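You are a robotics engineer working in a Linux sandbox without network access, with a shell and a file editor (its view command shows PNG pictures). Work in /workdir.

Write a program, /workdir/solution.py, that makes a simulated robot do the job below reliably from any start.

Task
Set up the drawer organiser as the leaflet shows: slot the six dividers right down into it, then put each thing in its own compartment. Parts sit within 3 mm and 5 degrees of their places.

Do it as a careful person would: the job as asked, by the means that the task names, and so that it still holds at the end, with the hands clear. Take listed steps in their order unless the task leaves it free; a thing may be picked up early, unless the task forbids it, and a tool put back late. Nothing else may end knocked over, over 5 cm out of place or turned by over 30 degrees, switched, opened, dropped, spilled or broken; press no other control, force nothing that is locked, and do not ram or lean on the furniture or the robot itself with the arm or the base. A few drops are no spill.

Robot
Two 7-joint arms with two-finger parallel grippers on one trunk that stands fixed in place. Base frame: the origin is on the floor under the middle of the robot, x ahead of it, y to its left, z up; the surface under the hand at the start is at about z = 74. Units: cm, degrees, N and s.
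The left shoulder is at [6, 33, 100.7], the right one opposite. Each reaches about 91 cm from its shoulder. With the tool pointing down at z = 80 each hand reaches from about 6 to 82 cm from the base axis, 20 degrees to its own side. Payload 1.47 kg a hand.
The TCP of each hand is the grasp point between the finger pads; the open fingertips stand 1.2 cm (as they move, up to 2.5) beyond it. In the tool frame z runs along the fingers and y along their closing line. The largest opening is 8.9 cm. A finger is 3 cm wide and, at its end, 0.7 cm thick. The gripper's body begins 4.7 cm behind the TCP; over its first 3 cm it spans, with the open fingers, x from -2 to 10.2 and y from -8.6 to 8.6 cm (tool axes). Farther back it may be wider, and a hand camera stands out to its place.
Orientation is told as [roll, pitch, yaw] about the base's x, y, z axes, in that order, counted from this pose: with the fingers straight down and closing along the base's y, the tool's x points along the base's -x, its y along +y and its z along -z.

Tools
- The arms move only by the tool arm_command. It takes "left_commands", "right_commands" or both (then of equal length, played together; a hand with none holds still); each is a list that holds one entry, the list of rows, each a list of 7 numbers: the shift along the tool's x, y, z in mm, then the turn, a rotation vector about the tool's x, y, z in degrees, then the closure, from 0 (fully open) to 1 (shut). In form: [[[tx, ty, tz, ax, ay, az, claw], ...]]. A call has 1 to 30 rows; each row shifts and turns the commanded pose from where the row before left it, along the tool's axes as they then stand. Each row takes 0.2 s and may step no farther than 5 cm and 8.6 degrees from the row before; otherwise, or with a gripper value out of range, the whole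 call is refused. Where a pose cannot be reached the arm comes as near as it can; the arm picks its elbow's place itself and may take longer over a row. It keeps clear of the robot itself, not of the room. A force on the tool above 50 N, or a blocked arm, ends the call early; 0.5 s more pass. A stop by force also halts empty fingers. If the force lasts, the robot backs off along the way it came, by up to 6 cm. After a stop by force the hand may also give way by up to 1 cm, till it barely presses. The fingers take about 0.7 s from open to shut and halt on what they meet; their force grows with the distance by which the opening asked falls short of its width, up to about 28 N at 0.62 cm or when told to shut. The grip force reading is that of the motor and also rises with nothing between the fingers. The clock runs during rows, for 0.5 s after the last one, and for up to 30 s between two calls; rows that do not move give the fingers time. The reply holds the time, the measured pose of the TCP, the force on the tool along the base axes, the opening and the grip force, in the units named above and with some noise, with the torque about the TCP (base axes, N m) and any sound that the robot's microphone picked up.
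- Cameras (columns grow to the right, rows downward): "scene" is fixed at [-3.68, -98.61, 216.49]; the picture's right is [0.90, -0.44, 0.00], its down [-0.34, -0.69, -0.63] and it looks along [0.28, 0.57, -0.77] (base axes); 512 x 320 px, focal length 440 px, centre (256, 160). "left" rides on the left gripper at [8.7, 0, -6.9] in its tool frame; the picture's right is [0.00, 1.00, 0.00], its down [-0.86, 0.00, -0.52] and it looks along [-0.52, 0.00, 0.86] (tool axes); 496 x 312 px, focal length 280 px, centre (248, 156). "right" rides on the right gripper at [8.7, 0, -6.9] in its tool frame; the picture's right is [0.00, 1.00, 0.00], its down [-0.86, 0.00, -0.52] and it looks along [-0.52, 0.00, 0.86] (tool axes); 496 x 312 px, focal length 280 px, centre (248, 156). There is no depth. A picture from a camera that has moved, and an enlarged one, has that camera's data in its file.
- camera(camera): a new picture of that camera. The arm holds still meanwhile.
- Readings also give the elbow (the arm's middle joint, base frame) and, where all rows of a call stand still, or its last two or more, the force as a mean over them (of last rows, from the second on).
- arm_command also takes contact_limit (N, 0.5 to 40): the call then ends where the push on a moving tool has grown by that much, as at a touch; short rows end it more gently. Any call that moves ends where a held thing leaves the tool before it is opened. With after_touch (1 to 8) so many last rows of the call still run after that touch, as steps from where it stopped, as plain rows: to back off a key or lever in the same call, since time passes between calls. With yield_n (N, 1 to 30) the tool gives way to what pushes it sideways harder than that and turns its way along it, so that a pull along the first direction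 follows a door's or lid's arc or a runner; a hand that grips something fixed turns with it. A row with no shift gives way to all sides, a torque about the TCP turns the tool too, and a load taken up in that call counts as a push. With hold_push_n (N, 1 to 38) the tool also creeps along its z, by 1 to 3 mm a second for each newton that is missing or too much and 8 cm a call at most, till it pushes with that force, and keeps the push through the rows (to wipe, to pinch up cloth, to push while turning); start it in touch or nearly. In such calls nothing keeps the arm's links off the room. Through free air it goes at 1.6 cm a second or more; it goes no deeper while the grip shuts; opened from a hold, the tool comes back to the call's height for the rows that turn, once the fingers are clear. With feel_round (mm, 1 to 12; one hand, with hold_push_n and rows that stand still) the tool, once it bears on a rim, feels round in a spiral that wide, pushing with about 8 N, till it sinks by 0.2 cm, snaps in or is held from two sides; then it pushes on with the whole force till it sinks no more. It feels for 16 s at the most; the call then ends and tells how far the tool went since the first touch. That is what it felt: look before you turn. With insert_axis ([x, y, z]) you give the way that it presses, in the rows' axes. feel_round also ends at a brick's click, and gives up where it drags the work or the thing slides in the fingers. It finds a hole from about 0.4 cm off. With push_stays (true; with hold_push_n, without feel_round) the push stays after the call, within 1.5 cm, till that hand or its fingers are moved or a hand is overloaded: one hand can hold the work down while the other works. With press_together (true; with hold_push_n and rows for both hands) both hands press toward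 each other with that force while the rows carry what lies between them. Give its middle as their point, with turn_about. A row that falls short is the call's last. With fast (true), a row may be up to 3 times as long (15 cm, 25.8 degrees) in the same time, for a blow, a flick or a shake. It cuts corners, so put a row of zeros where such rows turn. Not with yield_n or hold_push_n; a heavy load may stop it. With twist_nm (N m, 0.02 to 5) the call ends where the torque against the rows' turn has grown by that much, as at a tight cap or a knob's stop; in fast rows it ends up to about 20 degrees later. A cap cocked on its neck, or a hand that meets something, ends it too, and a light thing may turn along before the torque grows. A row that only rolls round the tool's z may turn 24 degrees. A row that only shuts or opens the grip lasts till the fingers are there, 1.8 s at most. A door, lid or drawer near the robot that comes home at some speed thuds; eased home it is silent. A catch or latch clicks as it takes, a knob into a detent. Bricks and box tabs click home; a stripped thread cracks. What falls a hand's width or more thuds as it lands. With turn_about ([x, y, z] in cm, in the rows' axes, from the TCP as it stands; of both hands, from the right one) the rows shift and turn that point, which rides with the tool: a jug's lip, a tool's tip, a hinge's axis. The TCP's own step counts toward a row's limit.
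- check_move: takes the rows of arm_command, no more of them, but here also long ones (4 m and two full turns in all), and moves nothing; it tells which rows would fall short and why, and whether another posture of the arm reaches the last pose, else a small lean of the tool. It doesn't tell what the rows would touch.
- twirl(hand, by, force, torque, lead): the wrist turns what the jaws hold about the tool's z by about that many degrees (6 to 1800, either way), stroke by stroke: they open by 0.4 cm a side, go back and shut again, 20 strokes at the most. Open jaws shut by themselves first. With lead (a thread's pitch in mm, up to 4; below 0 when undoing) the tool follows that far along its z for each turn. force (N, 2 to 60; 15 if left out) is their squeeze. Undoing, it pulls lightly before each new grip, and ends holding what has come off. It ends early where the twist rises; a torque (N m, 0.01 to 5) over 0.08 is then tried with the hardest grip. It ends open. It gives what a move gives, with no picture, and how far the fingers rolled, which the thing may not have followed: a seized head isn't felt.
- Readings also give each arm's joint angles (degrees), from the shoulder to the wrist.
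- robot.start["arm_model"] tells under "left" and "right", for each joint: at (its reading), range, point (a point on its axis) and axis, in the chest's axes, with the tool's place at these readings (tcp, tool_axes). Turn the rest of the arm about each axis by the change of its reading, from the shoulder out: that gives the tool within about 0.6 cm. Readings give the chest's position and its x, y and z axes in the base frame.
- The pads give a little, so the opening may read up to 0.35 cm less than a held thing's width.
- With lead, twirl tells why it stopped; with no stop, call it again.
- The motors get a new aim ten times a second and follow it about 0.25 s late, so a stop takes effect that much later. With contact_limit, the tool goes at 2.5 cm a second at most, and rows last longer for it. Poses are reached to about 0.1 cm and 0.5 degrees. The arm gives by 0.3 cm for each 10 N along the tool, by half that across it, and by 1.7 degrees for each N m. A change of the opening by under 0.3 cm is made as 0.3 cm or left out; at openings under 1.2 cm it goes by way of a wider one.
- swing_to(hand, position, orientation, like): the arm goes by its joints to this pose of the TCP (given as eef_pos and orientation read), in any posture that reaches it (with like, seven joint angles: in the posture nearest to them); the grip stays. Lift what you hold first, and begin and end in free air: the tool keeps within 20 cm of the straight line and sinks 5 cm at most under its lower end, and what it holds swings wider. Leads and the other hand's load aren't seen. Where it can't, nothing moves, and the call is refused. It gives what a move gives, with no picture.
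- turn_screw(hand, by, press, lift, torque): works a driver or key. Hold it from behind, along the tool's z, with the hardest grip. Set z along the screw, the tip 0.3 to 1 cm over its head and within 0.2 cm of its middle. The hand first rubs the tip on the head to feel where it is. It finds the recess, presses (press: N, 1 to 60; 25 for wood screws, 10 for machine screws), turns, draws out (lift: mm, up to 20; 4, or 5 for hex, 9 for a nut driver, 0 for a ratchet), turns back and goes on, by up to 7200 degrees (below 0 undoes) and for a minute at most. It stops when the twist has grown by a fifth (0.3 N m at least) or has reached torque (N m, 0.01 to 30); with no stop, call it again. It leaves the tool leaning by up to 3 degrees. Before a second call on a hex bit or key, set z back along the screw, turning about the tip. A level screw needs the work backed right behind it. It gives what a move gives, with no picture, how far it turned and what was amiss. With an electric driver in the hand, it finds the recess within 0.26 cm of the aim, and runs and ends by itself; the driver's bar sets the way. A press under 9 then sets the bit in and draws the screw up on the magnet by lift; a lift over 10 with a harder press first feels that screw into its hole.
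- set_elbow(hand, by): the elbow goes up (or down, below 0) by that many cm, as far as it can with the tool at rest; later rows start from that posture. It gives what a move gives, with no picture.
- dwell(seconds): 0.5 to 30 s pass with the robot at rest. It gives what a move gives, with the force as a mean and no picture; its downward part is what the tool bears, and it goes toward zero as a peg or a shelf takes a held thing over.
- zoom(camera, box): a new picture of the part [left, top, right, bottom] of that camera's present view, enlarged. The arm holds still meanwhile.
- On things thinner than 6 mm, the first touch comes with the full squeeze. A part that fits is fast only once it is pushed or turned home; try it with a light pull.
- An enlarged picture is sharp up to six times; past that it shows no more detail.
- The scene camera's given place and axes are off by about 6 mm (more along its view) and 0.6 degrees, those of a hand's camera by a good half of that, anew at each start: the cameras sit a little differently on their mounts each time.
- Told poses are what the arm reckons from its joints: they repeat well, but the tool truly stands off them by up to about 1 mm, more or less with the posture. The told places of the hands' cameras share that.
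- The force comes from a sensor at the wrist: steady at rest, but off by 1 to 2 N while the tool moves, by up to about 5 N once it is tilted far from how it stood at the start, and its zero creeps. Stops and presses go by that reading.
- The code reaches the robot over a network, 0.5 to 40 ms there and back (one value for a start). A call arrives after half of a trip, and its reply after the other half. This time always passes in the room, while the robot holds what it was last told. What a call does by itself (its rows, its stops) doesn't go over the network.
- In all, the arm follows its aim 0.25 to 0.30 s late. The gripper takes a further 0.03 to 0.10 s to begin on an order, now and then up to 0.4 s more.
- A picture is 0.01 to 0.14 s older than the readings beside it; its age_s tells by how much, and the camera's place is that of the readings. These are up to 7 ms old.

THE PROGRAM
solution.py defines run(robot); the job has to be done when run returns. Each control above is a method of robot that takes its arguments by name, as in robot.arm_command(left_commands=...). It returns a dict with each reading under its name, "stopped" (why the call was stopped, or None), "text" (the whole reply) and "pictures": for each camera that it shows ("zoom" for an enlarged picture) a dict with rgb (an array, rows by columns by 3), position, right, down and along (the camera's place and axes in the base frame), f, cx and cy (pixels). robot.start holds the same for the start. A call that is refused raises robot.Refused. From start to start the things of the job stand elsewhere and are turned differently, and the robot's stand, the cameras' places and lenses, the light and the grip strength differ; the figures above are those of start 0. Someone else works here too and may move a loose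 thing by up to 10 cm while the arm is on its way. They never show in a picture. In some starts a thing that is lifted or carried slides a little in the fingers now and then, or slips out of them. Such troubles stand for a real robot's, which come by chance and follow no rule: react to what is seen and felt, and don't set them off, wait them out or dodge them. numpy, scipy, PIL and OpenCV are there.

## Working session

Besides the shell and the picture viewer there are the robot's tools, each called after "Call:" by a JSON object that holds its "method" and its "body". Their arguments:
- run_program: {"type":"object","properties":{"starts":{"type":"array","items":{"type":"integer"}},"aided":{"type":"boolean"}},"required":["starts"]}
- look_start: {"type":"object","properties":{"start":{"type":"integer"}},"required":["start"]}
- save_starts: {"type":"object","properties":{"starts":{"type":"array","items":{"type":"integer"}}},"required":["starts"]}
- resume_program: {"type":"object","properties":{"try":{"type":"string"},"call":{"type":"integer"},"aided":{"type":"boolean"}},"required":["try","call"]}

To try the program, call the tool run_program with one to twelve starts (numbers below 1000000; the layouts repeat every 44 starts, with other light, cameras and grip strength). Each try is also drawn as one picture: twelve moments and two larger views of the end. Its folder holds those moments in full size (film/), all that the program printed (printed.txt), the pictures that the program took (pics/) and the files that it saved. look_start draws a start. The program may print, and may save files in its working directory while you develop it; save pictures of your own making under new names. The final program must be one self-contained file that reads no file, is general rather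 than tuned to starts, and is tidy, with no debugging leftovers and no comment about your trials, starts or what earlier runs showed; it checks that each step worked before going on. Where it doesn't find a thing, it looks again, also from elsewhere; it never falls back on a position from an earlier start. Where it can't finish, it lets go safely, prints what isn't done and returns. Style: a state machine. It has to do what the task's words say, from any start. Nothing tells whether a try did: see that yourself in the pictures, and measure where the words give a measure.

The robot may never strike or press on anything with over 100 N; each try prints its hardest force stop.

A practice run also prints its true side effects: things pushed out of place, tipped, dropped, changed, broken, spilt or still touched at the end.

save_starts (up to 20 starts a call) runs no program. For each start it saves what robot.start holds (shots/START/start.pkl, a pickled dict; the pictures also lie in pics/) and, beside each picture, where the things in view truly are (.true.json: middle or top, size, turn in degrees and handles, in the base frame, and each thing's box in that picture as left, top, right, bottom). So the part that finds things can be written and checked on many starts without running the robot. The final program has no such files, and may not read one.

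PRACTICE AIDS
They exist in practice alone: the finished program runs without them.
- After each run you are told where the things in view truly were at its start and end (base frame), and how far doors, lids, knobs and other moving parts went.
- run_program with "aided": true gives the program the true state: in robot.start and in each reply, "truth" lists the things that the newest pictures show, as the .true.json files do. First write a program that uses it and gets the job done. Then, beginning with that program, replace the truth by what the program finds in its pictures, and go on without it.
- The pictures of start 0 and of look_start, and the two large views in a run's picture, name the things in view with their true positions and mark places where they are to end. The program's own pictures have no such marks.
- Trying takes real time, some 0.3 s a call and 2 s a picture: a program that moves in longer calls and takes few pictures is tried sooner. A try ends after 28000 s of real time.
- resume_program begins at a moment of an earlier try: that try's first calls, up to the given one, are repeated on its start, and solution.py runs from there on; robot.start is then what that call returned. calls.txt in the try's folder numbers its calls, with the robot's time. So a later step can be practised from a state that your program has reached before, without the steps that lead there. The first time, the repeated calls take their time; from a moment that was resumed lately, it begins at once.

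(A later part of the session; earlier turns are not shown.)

```bash
cd /workdir; ls; wc -l src/*
```

```text
_all.py
build.py
cal008.pkl
cal1.py
cfg_div.py
cfg_thing.py
dev_tail.py
ed.py
ex_head.py
found008.pkl
lib.py
loc.py
margins.py
mont.py
ov.py
pics
rp.py
runs
score.py
shots
solution.py
src
src_010
src_011
src_014
src_018
st.py
start0
t10.py
t11.py
t12.py
t13.py
t14.py
t15.py
t16.py
t17.py
t18.py
t19.py
t2.py
t20.py
t21.py
t22.py
t23.py
t24.py
t25.py
t26.py
t3.py
t4.py
t5.py
t6.py
t7.py
t8.py
t9.py
t_cal.py
tail_collect.py
tail_drop.py
   67 src/a_head.py
   87 src/b_shapes.py
  101 src/c_kinds.py
  270 src/d_vision.py
   53 src/e_calib.py
   93 src/e_fallen.py
  236 src/f_arm.py
  219 src/g_plan.py
  567 src/h_job.py
 1693 total
```

```bash
cd /workdir; cat src/h_job.py
```

```text
# ---------------------------------------------------------------- the job

ATTEMPTS, PATIENCE, TROUBLES = 12, 3, 25
CARRY = 7.6

# Where the left camera stands, from the middle of the organiser's rim, with its heading and slant.
CALIBRATION_VIEWS = [((2, 0, 24), 180, 11), ((0, 9, 20), 270, 28), ((0, -9, 20), 90, 28), ((0, 0, 32), 90, 5), ((-7, 0, 22), 25, 25)]
RACK_VIEWS = [((4, 27, 30), 90, 6), ((10, 29, 34), 180, 9)]
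LEFT_VIEWS = [((21, 6, 28), 180, 8), ((14, 10, 28), 90, 10)]
# The same for the right camera.
RIGHT_VIEWS = [((21, -10, 28), -180, 8), ((10, -31, 29), -180, 12), ((5, -26, 29), -90, 12), ((-4, -31, 29), -40, 15)]
ORGANISER_VIEWS = [((2, -6, 24), -180, 8), ((2, 6, 24), -180, 8), ((0, -4, 26), -270, 10)]
# What does not show from there is searched again with all the stands shifted.
SEARCH_SHIFTS = [(0, 0, 0), (4, -5, 4), (-5, 5, 3)]
# Where a part may have rolled, from where it was last.
ROLLS = [(0, -13, 0), (0, 13, 0), (11, 0, 0), (-11, 0, 0), (0, 0, 0)]


class State(Enum):
    SURVEY = auto()
    CHOOSE = auto()
    FIND = auto()
    DECIDE = auto()
    PICK = auto()
    HAND_OVER = auto()
    SLOT = auto()
    PLACE = auto()
    CHECK = auto()
    NUDGE = auto()
    RECOVER = auto()
    INSPECT = auto()
    FINISH = auto()
    DONE = auto()


@dataclass(eq=False)
class Part:
    kind: Kind
    goal: np.ndarray            # in the organiser
    frame: np.ndarray = None    # where it is, if that is known
    last: np.ndarray = None     # else where it was
    touched: bool = False
    placed: bool = False
    attempts: int = 0
    troubles: int = 0
    misses: list = field(default_factory=list)    # grips that did not take it

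    def forget(self):
        if self.frame is not None:
            self.last, self.frame = self.frame, None

    def stands_on(self, level):
        return tilt_of(self.frame) < 4 and abs(self.frame[2, 3] - TABLE - level) < 0.3


def spin_of(kind, sweep):
    """The turn that moves a part's ends by so much."""
    return min(10.0, np.degrees(2 * sweep / kind.size[0])) if kind.period else 0.0


class Job:
    def __init__(self, robot):
        link = Link(robot)
        self.left, self.right = self.arms = Arm(link, 'left'), Arm(link, 'right')
        self.parts = [Part(kind, pose((u, v, FLOOR), turn)) for kind, u, v, turn in LEAFLET]
        self.box = None         # the organiser's pose
        self.part = self.plan = self.arm = None
        self.held = None        # the part's pose in the tool
        self.surveyed = self.inspected = False
        self.rng = np.random.default_rng(0)

    def run(self):
        state, troubles = State.SURVEY, 0
        while state is not State.DONE:
            try:
                note('==', state.name, self.part and self.part.kind.name, self.left.link.readings['t'])  #dbg
                state = getattr(self, state.name.lower())()
            except Trouble as trouble:
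                print(f'{state.name.capitalize()}: {trouble}')
                note('TROUBLE', trouble)  #dbg
                troubles += 1 if self.surveyed else 10
                if state is State.FINISH:
                    state = State.DONE
                elif troubles > TROUBLES:
                    state = State.FINISH
                else:
                    state = State.RECOVER if self.surveyed else State.SURVEY
        missing = [part.kind.name for part in self.parts if not part.placed]
        print('Not done: ' + ', '.join(missing) if missing else 'All parts are in their places.')

    # ------------------------------------------------------------ what is where

    def bodies(self, *but):
        parts = [(part.kind.solids, part.frame) for part in self.parts if part.frame is not None and part not in but]
        return [(WALLS, self.box), *parts]

    def rim(self):
        return put(self.box, (0, 0, ORGANISER.size[2]))

    def other(self, arm):
        return self.right if arm is self.left else self.left

    def inside(self, frame):
        return bool((np.abs(put(inv(self.box), frame[:3, 3])[:2]) < (15, 10)).all())

    def at_goal(self, part, frame, shift, turn):
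        off = inv(self.box @ part.goal) @ frame
        return norm(off[:2, 3]) < shift and (part.kind.period == 0 or abs(wrap(yaw_of(off), part.kind.period)) < turn)

    def tour(self, arm, stands, middle):
        self.other(arm).park()
        arm.open()
        return [arm.look_from(middle + eye, yaw, slant) for eye, yaw, slant in stands]

    def move_box(self, box):
        """Take a new pose of the organiser; what is in it goes along."""
        for part in self.parts:
            if part.frame is not None and self.inside(part.frame):
                part.frame = box @ inv(self.box) @ part.frame
        self.box = box

    def track_box(self, views, kind, others, reach=0.6):
        """Follow the organiser, which may slide, by its rim or by the grid of its dividers."""
        found = fit(views, kind, self.box, (reach, reach, 0, 0, 0, 2.5 * reach), others)
        note('   track', inv(self.box) @ found.frame, found.support, found.points)  #dbg
        if not found.good():
            raise Trouble('the organiser is not where it was')
        self.move_box(found.frame)

    def track_grid(self, views, *more):
        things = [(solids, frame) for solids, frame in self.bodies() if not any(solids is kind.solids for kind in DIVIDERS)]
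        self.track_box(views, GRID, [*things, *more])

    def search_box(self):
        for eye in ((52, 8, 120), (44, 0, 125), (58, 18, 120)):
            views = self.tour(self.left, [(eye, 180, 5)], np.zeros(3))
            score, found = search(views, ORGANISER, (20, 85, -40, 50), TABLE, np.arange(-120, -59, 2))[0]
            note('box', score, found)  #dbg
            if score > 0.3 and found.good(0.3):
                return found.frame
        raise Trouble('the organiser is not to be seen')

    def search_parts(self, views, parts, area, mask):
        """Look for each of the parts in the views; the plainest ones first, so that they rule out their places."""
        for part in parts:
            part.before = part.frame  #dbg
            part.forget()
        for part in sorted(parts, key=lambda part: SEARCH_ORDER.index(part.kind)):
            kind = part.kind
            level, yaws = (RACK, np.arange(-10, 11)) if kind in DIVIDERS else (TRAY, np.arange(0, kind.period or 1, 10))
            score, found = search(views, kind, area, TABLE + level, yaws, mask + self.bodies()[1:])[0]
            note('search', kind.name, score, found, truth(kind, found.frame), '' if part.before is None else ('moved', norm((found.frame - part.before)[:2, 3])))  #dbg
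            if score > (0.1 if kind is PUNCH else 0.18) and found.good(0.1 if kind is LONG else 0.3):
                part.frame = found.frame

    def search_around(self, part, middle):
        """Search a part together with the other loose ones of its sort: dividers on the left, things all round."""
        (x, y, _), mask = self.rim(), [(ORGANISER.solids, self.box)]
        loose = [other for other in self.parts if not other.placed and (other.kind in DIVIDERS) == (part.kind in DIVIDERS)]
        if part.kind in DIVIDERS:
            self.search_parts(self.tour(self.left, RACK_VIEWS, middle), loose, (x - 22, x + 32, y + 13, y + 50), mask)
            return
        views, area = self.tour(self.left, LEFT_VIEWS, middle) + self.tour(self.right, RIGHT_VIEWS, middle), (x - 22, x + 32, y - 56, y + 28)
        self.search_parts(views, loose, area, mask)
        if part.frame is None:
            self.search_parts(views + self.tour(self.right, ORGANISER_VIEWS, middle), [part], area, [])

    def search_fallen(self, part, shift, support):
        """Search a part in any pose, round where it was last."""
        near = pose(shift) @ part.last
        middle = np.r_[put(near, part.kind.middle)[:2], TABLE + 2.5]
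        arm = min(self.arms, key=lambda arm: norm(arm.shoulder - middle))
        self.other(arm).park()
        arm.open()
        found = locate(arm.look_round(middle), part.kind, pose(middle, yaw_of(near)), self.bodies(part), self.rng)
        note('fallen', part.kind.name, found, 'tilt', tilt_of(found.frame), truth(part.kind, found.frame))  #dbg
        if found.good(support):
            part.frame = found.frame

    def look_along(self, part):
        """From the side a divider shows its ends and notches. The short one's middle notch lies toward its notched end."""
        kind = part.kind
        view = self.left.look_from(put(part.frame, (0, 0, 19)) + (0, 14, 0), 270, 38, put(part.frame, block(kind.size[0] + 5, 1, 0, 3).points))
        found = fit([view], kind, part.frame, (2.5 if kind is LONG else 0.4, 0.3, 0, 0, 0, 1), self.bodies(part))
        note('along', found, truth(kind, found.frame))  #dbg
        if not found.good(0.35):
            raise Trouble(f'the {kind.name} is not where it was')
        part.frame = found.frame
        if kind is SHORT:
            side = np.sign(put(inv(found.frame), view.eye)[1]) * SHEET / 2
            spots = put(found.frame, [(x, side, 0.8) for x in (-0.475, 0.475, -1.6, 1.6)])
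            colours = view.sample(cv2.blur(view.lab, (3, 3)), view.project(spots))
            notched, plain = np.linalg.norm(colours[:2] - colours[2:].mean(0), axis=1)
            note('notch', notched, plain)  #dbg
            part.frame = found.frame @ pose(yaw=0 if notched > plain else 180)

    def look_down_on(self, arm, part):
        """Measure where a thing stands in the organiser, from straight above it."""
        kind, middle = part.kind, put(part.frame, (0, 0, 3))
        yaw = arm.where()[3] if norm((arm.where()[:3] - middle)[:2]) < 5 else arm.middle_yaw(middle)
        arm.open()
        view = arm.look_from(middle + 19 * UP - 3 * heading(yaw), yaw, 9)
        self.track_grid([view])
        tries = [fit([view], kind, part.frame, (reach, reach, 0, 0, 0, spin_of(kind, 0.6 * reach)), self.bodies(part)) for reach in (0.3, 0.9)]
        found = max(tries, key=lambda found: found.support)
        note('checked', kind.name, arm.name, 'BAY' * (not self.at_goal(part, part.frame, 1, 45)), inv(part.frame) @ found.frame, 'off', inv(self.box @ part.goal) @ found.frame, [t.support for t in tries], found.points, truth(kind, found.frame))  #dbg
        if not found.good():
            raise Trouble(f'the {kind.name} is not in its compartment')
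        part.frame = found.frame
        part.placed = self.at_goal(part, found.frame, min(0.17 + 0.015 * part.attempts, 0.26), min(2.6 + 0.2 * part.attempts, 4))

    # ------------------------------------------------------------ the states

    def survey(self):
        """Find the organiser, and with it learn how each camera sits on its hand."""
        for arm in self.arms:
            arm.move(at_least(arm.where(), HIGH), arm.rest)
        self.box = self.search_box()
        boxes = []
        for arm in self.arms[::-1]:
            stands = [((x, y * arm.side, z), yaw * arm.side, slant) for (x, y, z), yaw, slant in CALIBRATION_VIEWS]
            arm.mount_error, found = calibrate(self.tour(arm, stands, self.rim()), self.box)
            note(arm.name, found)  #dbg
            if not found.good(0.7):
                raise Trouble('the organiser does not show clearly')
            self.box = found.frame
            boxes.append(found.frame)
        middle = (boxes[0][:3, 3] + boxes[1][:3, 3]) / 2
        self.box = pose((*middle[:2], TABLE), (yaw_of(boxes[0]) + yaw_of(boxes[1])) / 2)
        for arm, box in zip(self.arms[::-1], boxes):
            arm.bias = box[:3, 3] - self.box[:3, 3]
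        self.surveyed = True
        return State.CHOOSE

    def choose(self):
        """Take the leaflet's next part. A thing that keeps failing waits till the others are out of its way."""
        waiting = [part for part in self.parts if not part.placed]
        needed_first = [part for part in waiting[:1] if part.kind in DIVIDERS]
        choices = [part for part in needed_first or waiting if part.attempts < ATTEMPTS and part.troubles < 2 * PATIENCE]
        if not choices:
            return State.FINISH if self.inspected or needed_first else State.INSPECT
        self.part, self.inspected = min(choices, key=lambda part: part.troubles // PATIENCE), False
        self.part.attempts += 1
        return State.FIND

    def find(self):
        """Search the part if its place is not known. One that was touched may have fallen, any other may have been moved."""
        part = self.part
        if part.frame is None and part.touched:
            self.search_fallen(part, (0, 0, 0), 0.5)
        for shift in SEARCH_SHIFTS:
            if part.frame is None:
                self.search_around(part, self.rim() + shift)
        for shift in ROLLS:
            if part.frame is None and part.last is not None:
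                self.search_fallen(part, shift, 0.5 if any(shift) else 0.3)
        if part.frame is None:
            raise Trouble(f'the {part.kind.name} is not to be seen')
        if part.kind in (LONG, SHORT) and part.stands_on(RACK) and not self.inside(part.frame):
            self.look_along(part)
        return State.DECIDE

    def decide(self):
        """Choose a hand and a grip."""
        part = self.part
        if part.kind not in DIVIDERS and part.stands_on(FLOOR) and self.at_goal(part, part.frame, 1.2, 25):
            return State.NUDGE
        self.plan = Planner(self.arms, part, self.box, self.bodies(part)).plan()
        if self.plan is None:
            raise Trouble(f'there is no way to grip the {part.kind.name}')
        self.arm = self.plan.arm
        show_plan(self.plan, part)  #dbg
        return State.PICK

    def aim(self):
        """Look at the part from where the hand is and correct the grip. Tells whether the plan still holds."""
        part, plan, kind = self.part, self.plan, self.part.kind
        spans = (0.3 if kind in DIVIDERS else 1.0, 1.0, 0, 0, 0, spin_of(kind, 0.5))
        found = fit([self.arm.look()], kind, part.frame, spans, self.bodies(part), pose(put(part.frame, kind.middle), yaw_of(part.frame)))
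        note('above', kind.name, 'high' if self.arm.where()[2] > SAFE - 0.3 else 'low', found, (found.frame - part.frame)[:3, 3], truth(kind, found.frame))  #dbg
        shift, turn = norm((found.frame - part.frame)[:3, 3]), yaw_of(found.frame @ inv(part.frame))
        if not found.good(0.15 if shift < 0.2 else 0.4):
            raise Trouble(f'the {kind.name} is not where it was')
        part.frame = found.frame
        plan.pick = coordinates(part.frame @ plan.hold.tool, plan.pick[3])
        return shift < 0.4 and abs(turn) < 5

    def make_way(self):
        """The idle hand keeps out of the way; where a divider is to be slotted, its camera watches from the side."""
        if self.part.kind in DIVIDERS and self.plan.then is None:
            yaw = 62 if self.part.kind is LONG else 80
            self.right.stand(self.rim() - 31 * heading(yaw) + 21 * UP, yaw - 360, 55)
        else:
            self.other(self.arm).park()

    def pick(self):
        """Go down to the part in stages, with a look before each, and lift it."""
        part, plan, arm = self.part, self.plan, self.arm
        depth = part.kind.heights(part.frame).max() - put(tool_pose(plan.pick), tip_of(plan.hold.width) * UP)[2]
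        high = max(SAFE - plan.pick[2], depth + 2.5)
        self.make_way()
        arm.grip(plan.opening)
        arm.fly(backed(plan.pick, high))
        if not self.aim():
            return State.CHOOSE
        arm.go(backed(plan.pick, high), backed(plan.pick, depth + 1.5), limit=8)
        if not self.aim():
            arm.go(backed(plan.pick, high))
            return State.CHOOSE
        part.misses.append(plan.pick)
        self.close_on(arm, backed(plan.pick, depth + 1.5), plan.pick, plan.hold.width)
        part.misses.pop()
        part.forget()
        self.held = squared(arm.tool(), tool_pose(plan.pick)) @ inv(plan.hold.tool)
        arm.rise(1.5)
        return self.onward()

    def close_on(self, arm, before, grip, width):
        kind, self.part.touched = self.part.kind, True
        arm.go(before, grip, step=0.5, limit=6)
        arm.settle(grip)
        arm.grip(width - 1.0)
        note('gripped', arm.opening(), width, arm.read('grasp_force'), arm.read('contact_force'))  #dbg
        if not width - min(width / 2, 0.55) < arm.opening() < width + 0.3:
            raise Trouble(f'the fingers did not close on the {kind.name}')

    def onward(self):
        return State.HAND_OVER if self.plan.then else State.SLOT if self.part.kind in DIVIDERS else State.PLACE

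    def carry(self, target):
        """Take what the hand holds over everything else."""
        lowest = self.part.kind.heights(self.arm.tool() @ self.held).min()
        self.arm.travel(target, max(target[2], self.arm.where()[2] + TABLE + CARRY - lowest), step=2.5)

    def hand_over(self):
        """Offer the part to the other hand, which goes to it in stages, with a look before each."""
        giver, plan, kind = self.arm, self.plan.then, self.part.kind
        taker, grip = plan.arm, plan.pick
        self.carry(plan.offer)
        taker.grip(plan.opening)
        taker.fly(withdrawn(grip, 12))
        for back in (8, 4):
            taker.go(withdrawn(grip, back), step=1.5, limit=8)
            view = taker.look()
            view.covers += hand_bodies(giver.tool(), giver.opening())
            found = fit([view], kind, giver.tool() @ self.held, (0.8, 0.25, 0.8, 1.5, 5, 1.5), pivot=giver.tool())
            note('offered', self.held, '->', inv(giver.tool()) @ found.frame, found.support, found.points, truth(kind, found.frame))  #dbg
            if not found.good(0.2):
                raise Trouble(f'the {kind.name} is not to be seen in the fingers')
            self.held, grip = inv(giver.tool()) @ found.frame, coordinates(found.frame @ plan.hold.tool, grip[3])
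        self.close_on(taker, withdrawn(grip, 4), grip, plan.hold.width)
        self.arm, self.plan, self.held = taker, plan, squared(taker.tool(), tool_pose(grip)) @ inv(plan.hold.tool)
        giver.grip(min(giver.opening() + 1.2, OPEN))
        giver.go(withdrawn(giver.where(), 12), step=1.5, limit=10)
        giver.park()
        self.make_way()
        return self.onward()

    def side_view(self, *more):
        """A picture from the right camera, brought into line with the left by the organiser's rim."""
        view = self.right.look(put(self.box, block(31, 21, 0, 8).points))
        view.covers += hand_bodies(self.left.tool(), self.left.opening())
        box = fit([view], ORGANISER, self.box, (0.8, 0.8, 0, 0, 0, 2), more)
        note('   side box', inv(self.box) @ box.frame, box.support)  #dbg
        if not box.good():
            raise Trouble('the organiser is not where it was')
        view.shift(self.box @ inv(box.frame))
        return view

    def watch(self):
        """See where the organiser stands and how the divider lies in the fingers."""
        arm, kind = self.left, self.part.kind
        frame = arm.tool() @ self.held
        own = arm.look()
        self.track_box([own], ORGANISER, [(kind.solids, frame)])
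        side = self.side_view((kind.solids, frame))
        tries = [fit([side], kind, frame, spans, pivot=arm.tool()) for spans in ((0.5, 0, 0.5, 0, 2, 0), (1.5, 0, 1.8, 0, 8, 0))]
        found = max(tries, key=lambda found: found.support)
        both = fit([side, own], kind, found.frame, (0.2, 0, 0.2, 0, 0.5, 0), pivot=arm.tool())
        note('watch', self.held, '->', inv(arm.tool()) @ found.frame, [t.support for t in tries], found.points, 'both', inv(arm.tool()) @ both.frame, both.support, truth(kind, both.frame))  #dbg
        if not found.good(0.3):
            raise Trouble(f'the {kind.name} is not to be seen in the fingers')
        self.held = inv(arm.tool()) @ both.frame

    def feed(self, seat):
        """Lower the divider step by step. Gives None once it is down, else the moment about the grip that held it up."""
        arm = self.left
        arm.go(raised(seat, 3.7), step=0.5)
        arm.settle(raised(seat, 3.7), 0.03, 0.2, 5)
        force, moment = arm.read('contact_force'), arm.read('moment')
        for height in (2.7, 2.2, 1.6, 1.0, 0.35):
            arm.move(raised(arm.where(), seat[2] + height - arm.where()[2]), step=0.3, limit=8)
            push, tip = (arm.read('contact_force') - force)[2], (arm.read('moment') - moment) @ arm.tool()[:3, 1]
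            note('   down', height, arm.where() - seat, 'F', arm.read('contact_force') - force, 'M', arm.read('moment') - moment, 'tip', tip)  #dbg
            if push > 4 or (push > 1.5 and abs(tip) > 0.22):
                return tip
        arm.press(2.5, force, 5, 0.2)
        return None

    def slot(self):
        """Put a divider into its slots. An end that catches on the rim is moved inward, then to either side."""
        part, arm = self.part, self.left
        self.carry(raised(self.plan.place, CARRY))
        arm.go(raised(self.plan.place, 4.4))
        inward = 0.0
        for across in (0, 0, 0, 0.13, -0.13, 0, 0.2, -0.2):
            self.watch()
            seat = bring(part.kind, arm.tool() @ self.held, self.box @ part.goal, arm.where())
            seat[:3] += pose(yaw=seat[3] + 180)[:3, :3] @ (inward, across, 0)
            tip = self.feed(seat)
            if tip is None:
                break
            note('BLOCKED', tip, inward, across)  #dbg
            inward = float(np.clip(inward - 0.1 * np.sign(tip), -0.2, 0.2)) if across == 0 else 0.0
            arm.rise(seat[2] + 4.4 - arm.where()[2])
        else:
            raise Trouble(f'the {part.kind.name} does not go into its slots')
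        self.held, part.frame = None, self.box @ part.goal
        arm.let_go(1.6)
        return State.CHECK

    def release_pose(self, view):
        """Where to open the fingers, allowing for how far the thing has slid down in them."""
        kind, frame = self.part.kind, view.tool @ self.held
        width, bodies = self.plan.hold.width, self.bodies(self.part)
        found = fit([view], kind, frame, (0.15, 0.1, 1.0, 0, 3, 0), bodies, pose(put(view.tool, (0, 0, 1.5)), yaw_of(view.tool)))
        slide = max(0.0, (frame - found.frame)[2, 3] - 0.1)
        place = raised(bring(kind, frame, self.box @ self.plan.goal, self.arm.where()), slide)
        height = min(release_height(place, width, bodies), release_height(place, width, bodies, 0.03) + 0.2)
        note('   slide', slide, found.support, truth(kind, frame), 'release', height)  #dbg
        if not found.good(0.2):
            raise Trouble(f'the {kind.name} is not to be seen in the fingers')
        if height == np.inf:
            raise Trouble(f'there is no room to set the {kind.name} down')
        return raised(place, height)

    def place(self):
        part, plan, arm = self.part, self.plan, self.arm
        self.carry(raised(plan.place, CARRY))
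        view = arm.look()
        self.track_grid([view], (part.kind.solids, view.tool @ self.held))
        target = self.release_pose(view)
        above = at_least(target, plan.place[2] + 4.6)
        arm.go(raised(target, arm.where()[2] - target[2]), above, step=1.5, limit=6)
        arm.settle(above)
        arm.go(raised(target, 0.4), step=0.4, limit=5)
        target = self.release_pose(arm.look())
        if not arm.move(target, step=0.2, limit=4):
            arm.settle(target)
        self.held, part.frame = None, self.box @ plan.goal
        arm.let_go(plan.hold.width + 0.6)
        return State.CHECK

    def check(self):
        """See that a divider is right down, or that a thing stands in the middle of its compartment."""
        part, kind = self.part, self.part.kind
        if kind not in DIVIDERS:
            self.look_down_on(self.arm, part)
            return State.CHOOSE
        view = self.side_view()
        tries = [fit([view], kind, part.frame, spans, self.bodies(part)) for spans in ((0, 0, 0.3, 0, 1, 0), (0.3, 0, 2.0, 0, 8, 0))]
        found = tries[0] if tries[0].good(0.6) else max(tries, key=lambda found: found.support)
        ends = put(inv(part.frame) @ found.frame, [(side * kind.size[0] / 2, 0, 0) for side in (-1, 1)])
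        note('seated', inv(part.frame) @ found.frame, ends[:, 2], [t.support for t in tries], found.points, truth(kind, part.frame))  #dbg
        if not found.good():
            raise Trouble(f'the {kind.name} is not in its slots')
        part.placed = ends[:, 2].max() < 0.25
        if not part.placed:
            part.frame = found.frame
        return State.CHOOSE

    def nudge(self):
        """Slide a thing to its place: in a grip if it stands out above the rim, else with the fingertips on its top."""
        part, kind, bodies = self.part, self.part.kind, self.bodies(self.part)
        depth = min(kind.depth, FLOOR + kind.size[2] - ORGANISER.size[2] - 0.25)
        gripped = depth > 0.5
        depth, grips, play = (depth, kind.grips, 0.9) if gripped else (0.0, {90: 3.5 if kind is TAPE else 2.5}, 0.0)
        obstacles = [body for body in bodies if gripped or body[0] is not WALLS]
        options = [(clearance(tool_pose(q), (hold.width, hold.width + play), obstacles, 0.4) - 0.02 * abs(q[4]) -
                    0.001 * abs(q[3] - arm.middle_yaw(q)), arm, hold.width, q)
                   for hold, arm in itertools.product(top_holds(kind, PITCHES[:5], depth, grips), self.arms)
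                   for _, q in grasps(arm, kind, part.frame, hold)]
        if not options:
            raise Trouble(f'the {kind.name} is out of reach')
        _, arm, width, touch = max(options, key=lambda option: option[0])
        self.arm = arm
        self.other(arm).park()
        arm.grip(width + play)
        arm.fly(at_least(touch, SAFE))
        arm.go(raised(touch, depth + 0.4), step=0.8, limit=6)
        arm.settle(raised(touch, depth + 0.4))
        if gripped:
            self.close_on(arm, raised(touch, depth + 0.4), touch, width)
        else:
            arm.press(2.5, arm.read('contact_force'), 8, 0.13)
        end = raised(bring(kind, part.frame, self.box @ part.goal, np.r_[touch[:2], arm.where()[2:]]), 0.15 * gripped)
        note('nudge', gripped, arm.where() - touch, 'F', arm.read('contact_force'), 'by', end - arm.where())  #dbg
        arm.move(end, step=0.2, limit=8)
        arm.settle(end, 0.05, 0.7, 3)
        note('nudged', arm.where() - end, 'F', arm.read('contact_force'))  #dbg
        part.frame = self.box @ part.goal
        arm.let_go(width + 0.7 * play)
        return State.CHECK

    def empty_hands(self):
        """Take back what a hand has picked up, lower it till it touches, and lift the hands clear."""
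        plan, held, self.held = self.plan, self.held, None
        for arm in self.arms:
            if arm.where()[2] > SAFE and not (held is not None and arm is self.arm):
                self.withdraw(arm)
        if held is not None:
            arm, way_back = self.arm, plan.pick - self.arm.where()
            if arm.holds() and plan.offer is None and norm(way_back[:2]) > 1:
                arm.travel(backed(plan.pick, CARRY), max(plan.pick[2] + CARRY, arm.where()[2]), step=2.5)
                arm.settle(backed(plan.pick, CARRY))
            lag = 0 if arm.holds() else 3 / max(3, norm(way_back[:2]))
            self.part.last = pose(lag * way_back[:3]) @ arm.tool() @ held
        for arm in self.arms:
            if arm.holds():
                down = plan.pick[2] if plan.offer is None else TABLE + 3
                arm.move(backed(arm.where(), min(0.0, down - arm.where()[2])), step=0.5, limit=4)
            if arm.holds() or arm.where()[2] < SAFE - 0.5:
                arm.let_go(min(arm.opening() + 0.8, OPEN))

    def recover(self):
        """Empty the hands, then look again for the organiser and for all that is loose."""
        self.part.troubles += 1
        self.empty_hands()
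        if not self.part.placed:
            self.part.forget()
        try:
            self.track_box(self.tour(self.left, CALIBRATION_VIEWS[:1], self.rim()), ORGANISER, [], 2.0)
        except Trouble:
            self.move_box(self.search_box())
            self.track_box(self.tour(self.left, CALIBRATION_VIEWS[:1], self.rim()), ORGANISER, [], 2.0)
        note('   box', self.box, truth(ORGANISER, self.box))  #dbg
        return State.CHOOSE

    def inspect(self):
        """Look it all over once more, and look closely at whatever seems to have moved."""
        self.inspected = True
        views = self.tour(self.right, ORGANISER_VIEWS, self.rim())
        self.track_grid(views)
        for part in self.parts:
            if part.placed and part.kind not in DIVIDERS:
                found = fit(views, part.kind, part.frame, (0.4, 0.4, 0, 0, 0, spin_of(part.kind, 0.2)), self.bodies(part))
                note('final', part.kind.name, inv(self.box @ part.goal) @ found.frame, found.support, truth(part.kind, self.box @ part.goal))  #dbg
                if not found.good() or not self.at_goal(part, found.frame, 0.22, 3.5):
                    self.part, part.placed = part, False
                    self.arm = min(self.arms, key=lambda arm: norm(arm.shoulder - part.frame[:3, 3]))
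                    self.other(self.arm).park()
                    self.look_down_on(self.arm, part)
        return State.CHOOSE

    def finish(self):
        with suppress(Trouble):
            self.empty_hands()
        self.empty_hands()
        for arm in self.arms:
            arm.park()
        return State.DONE


def run(robot):
    Job(robot).run()
```

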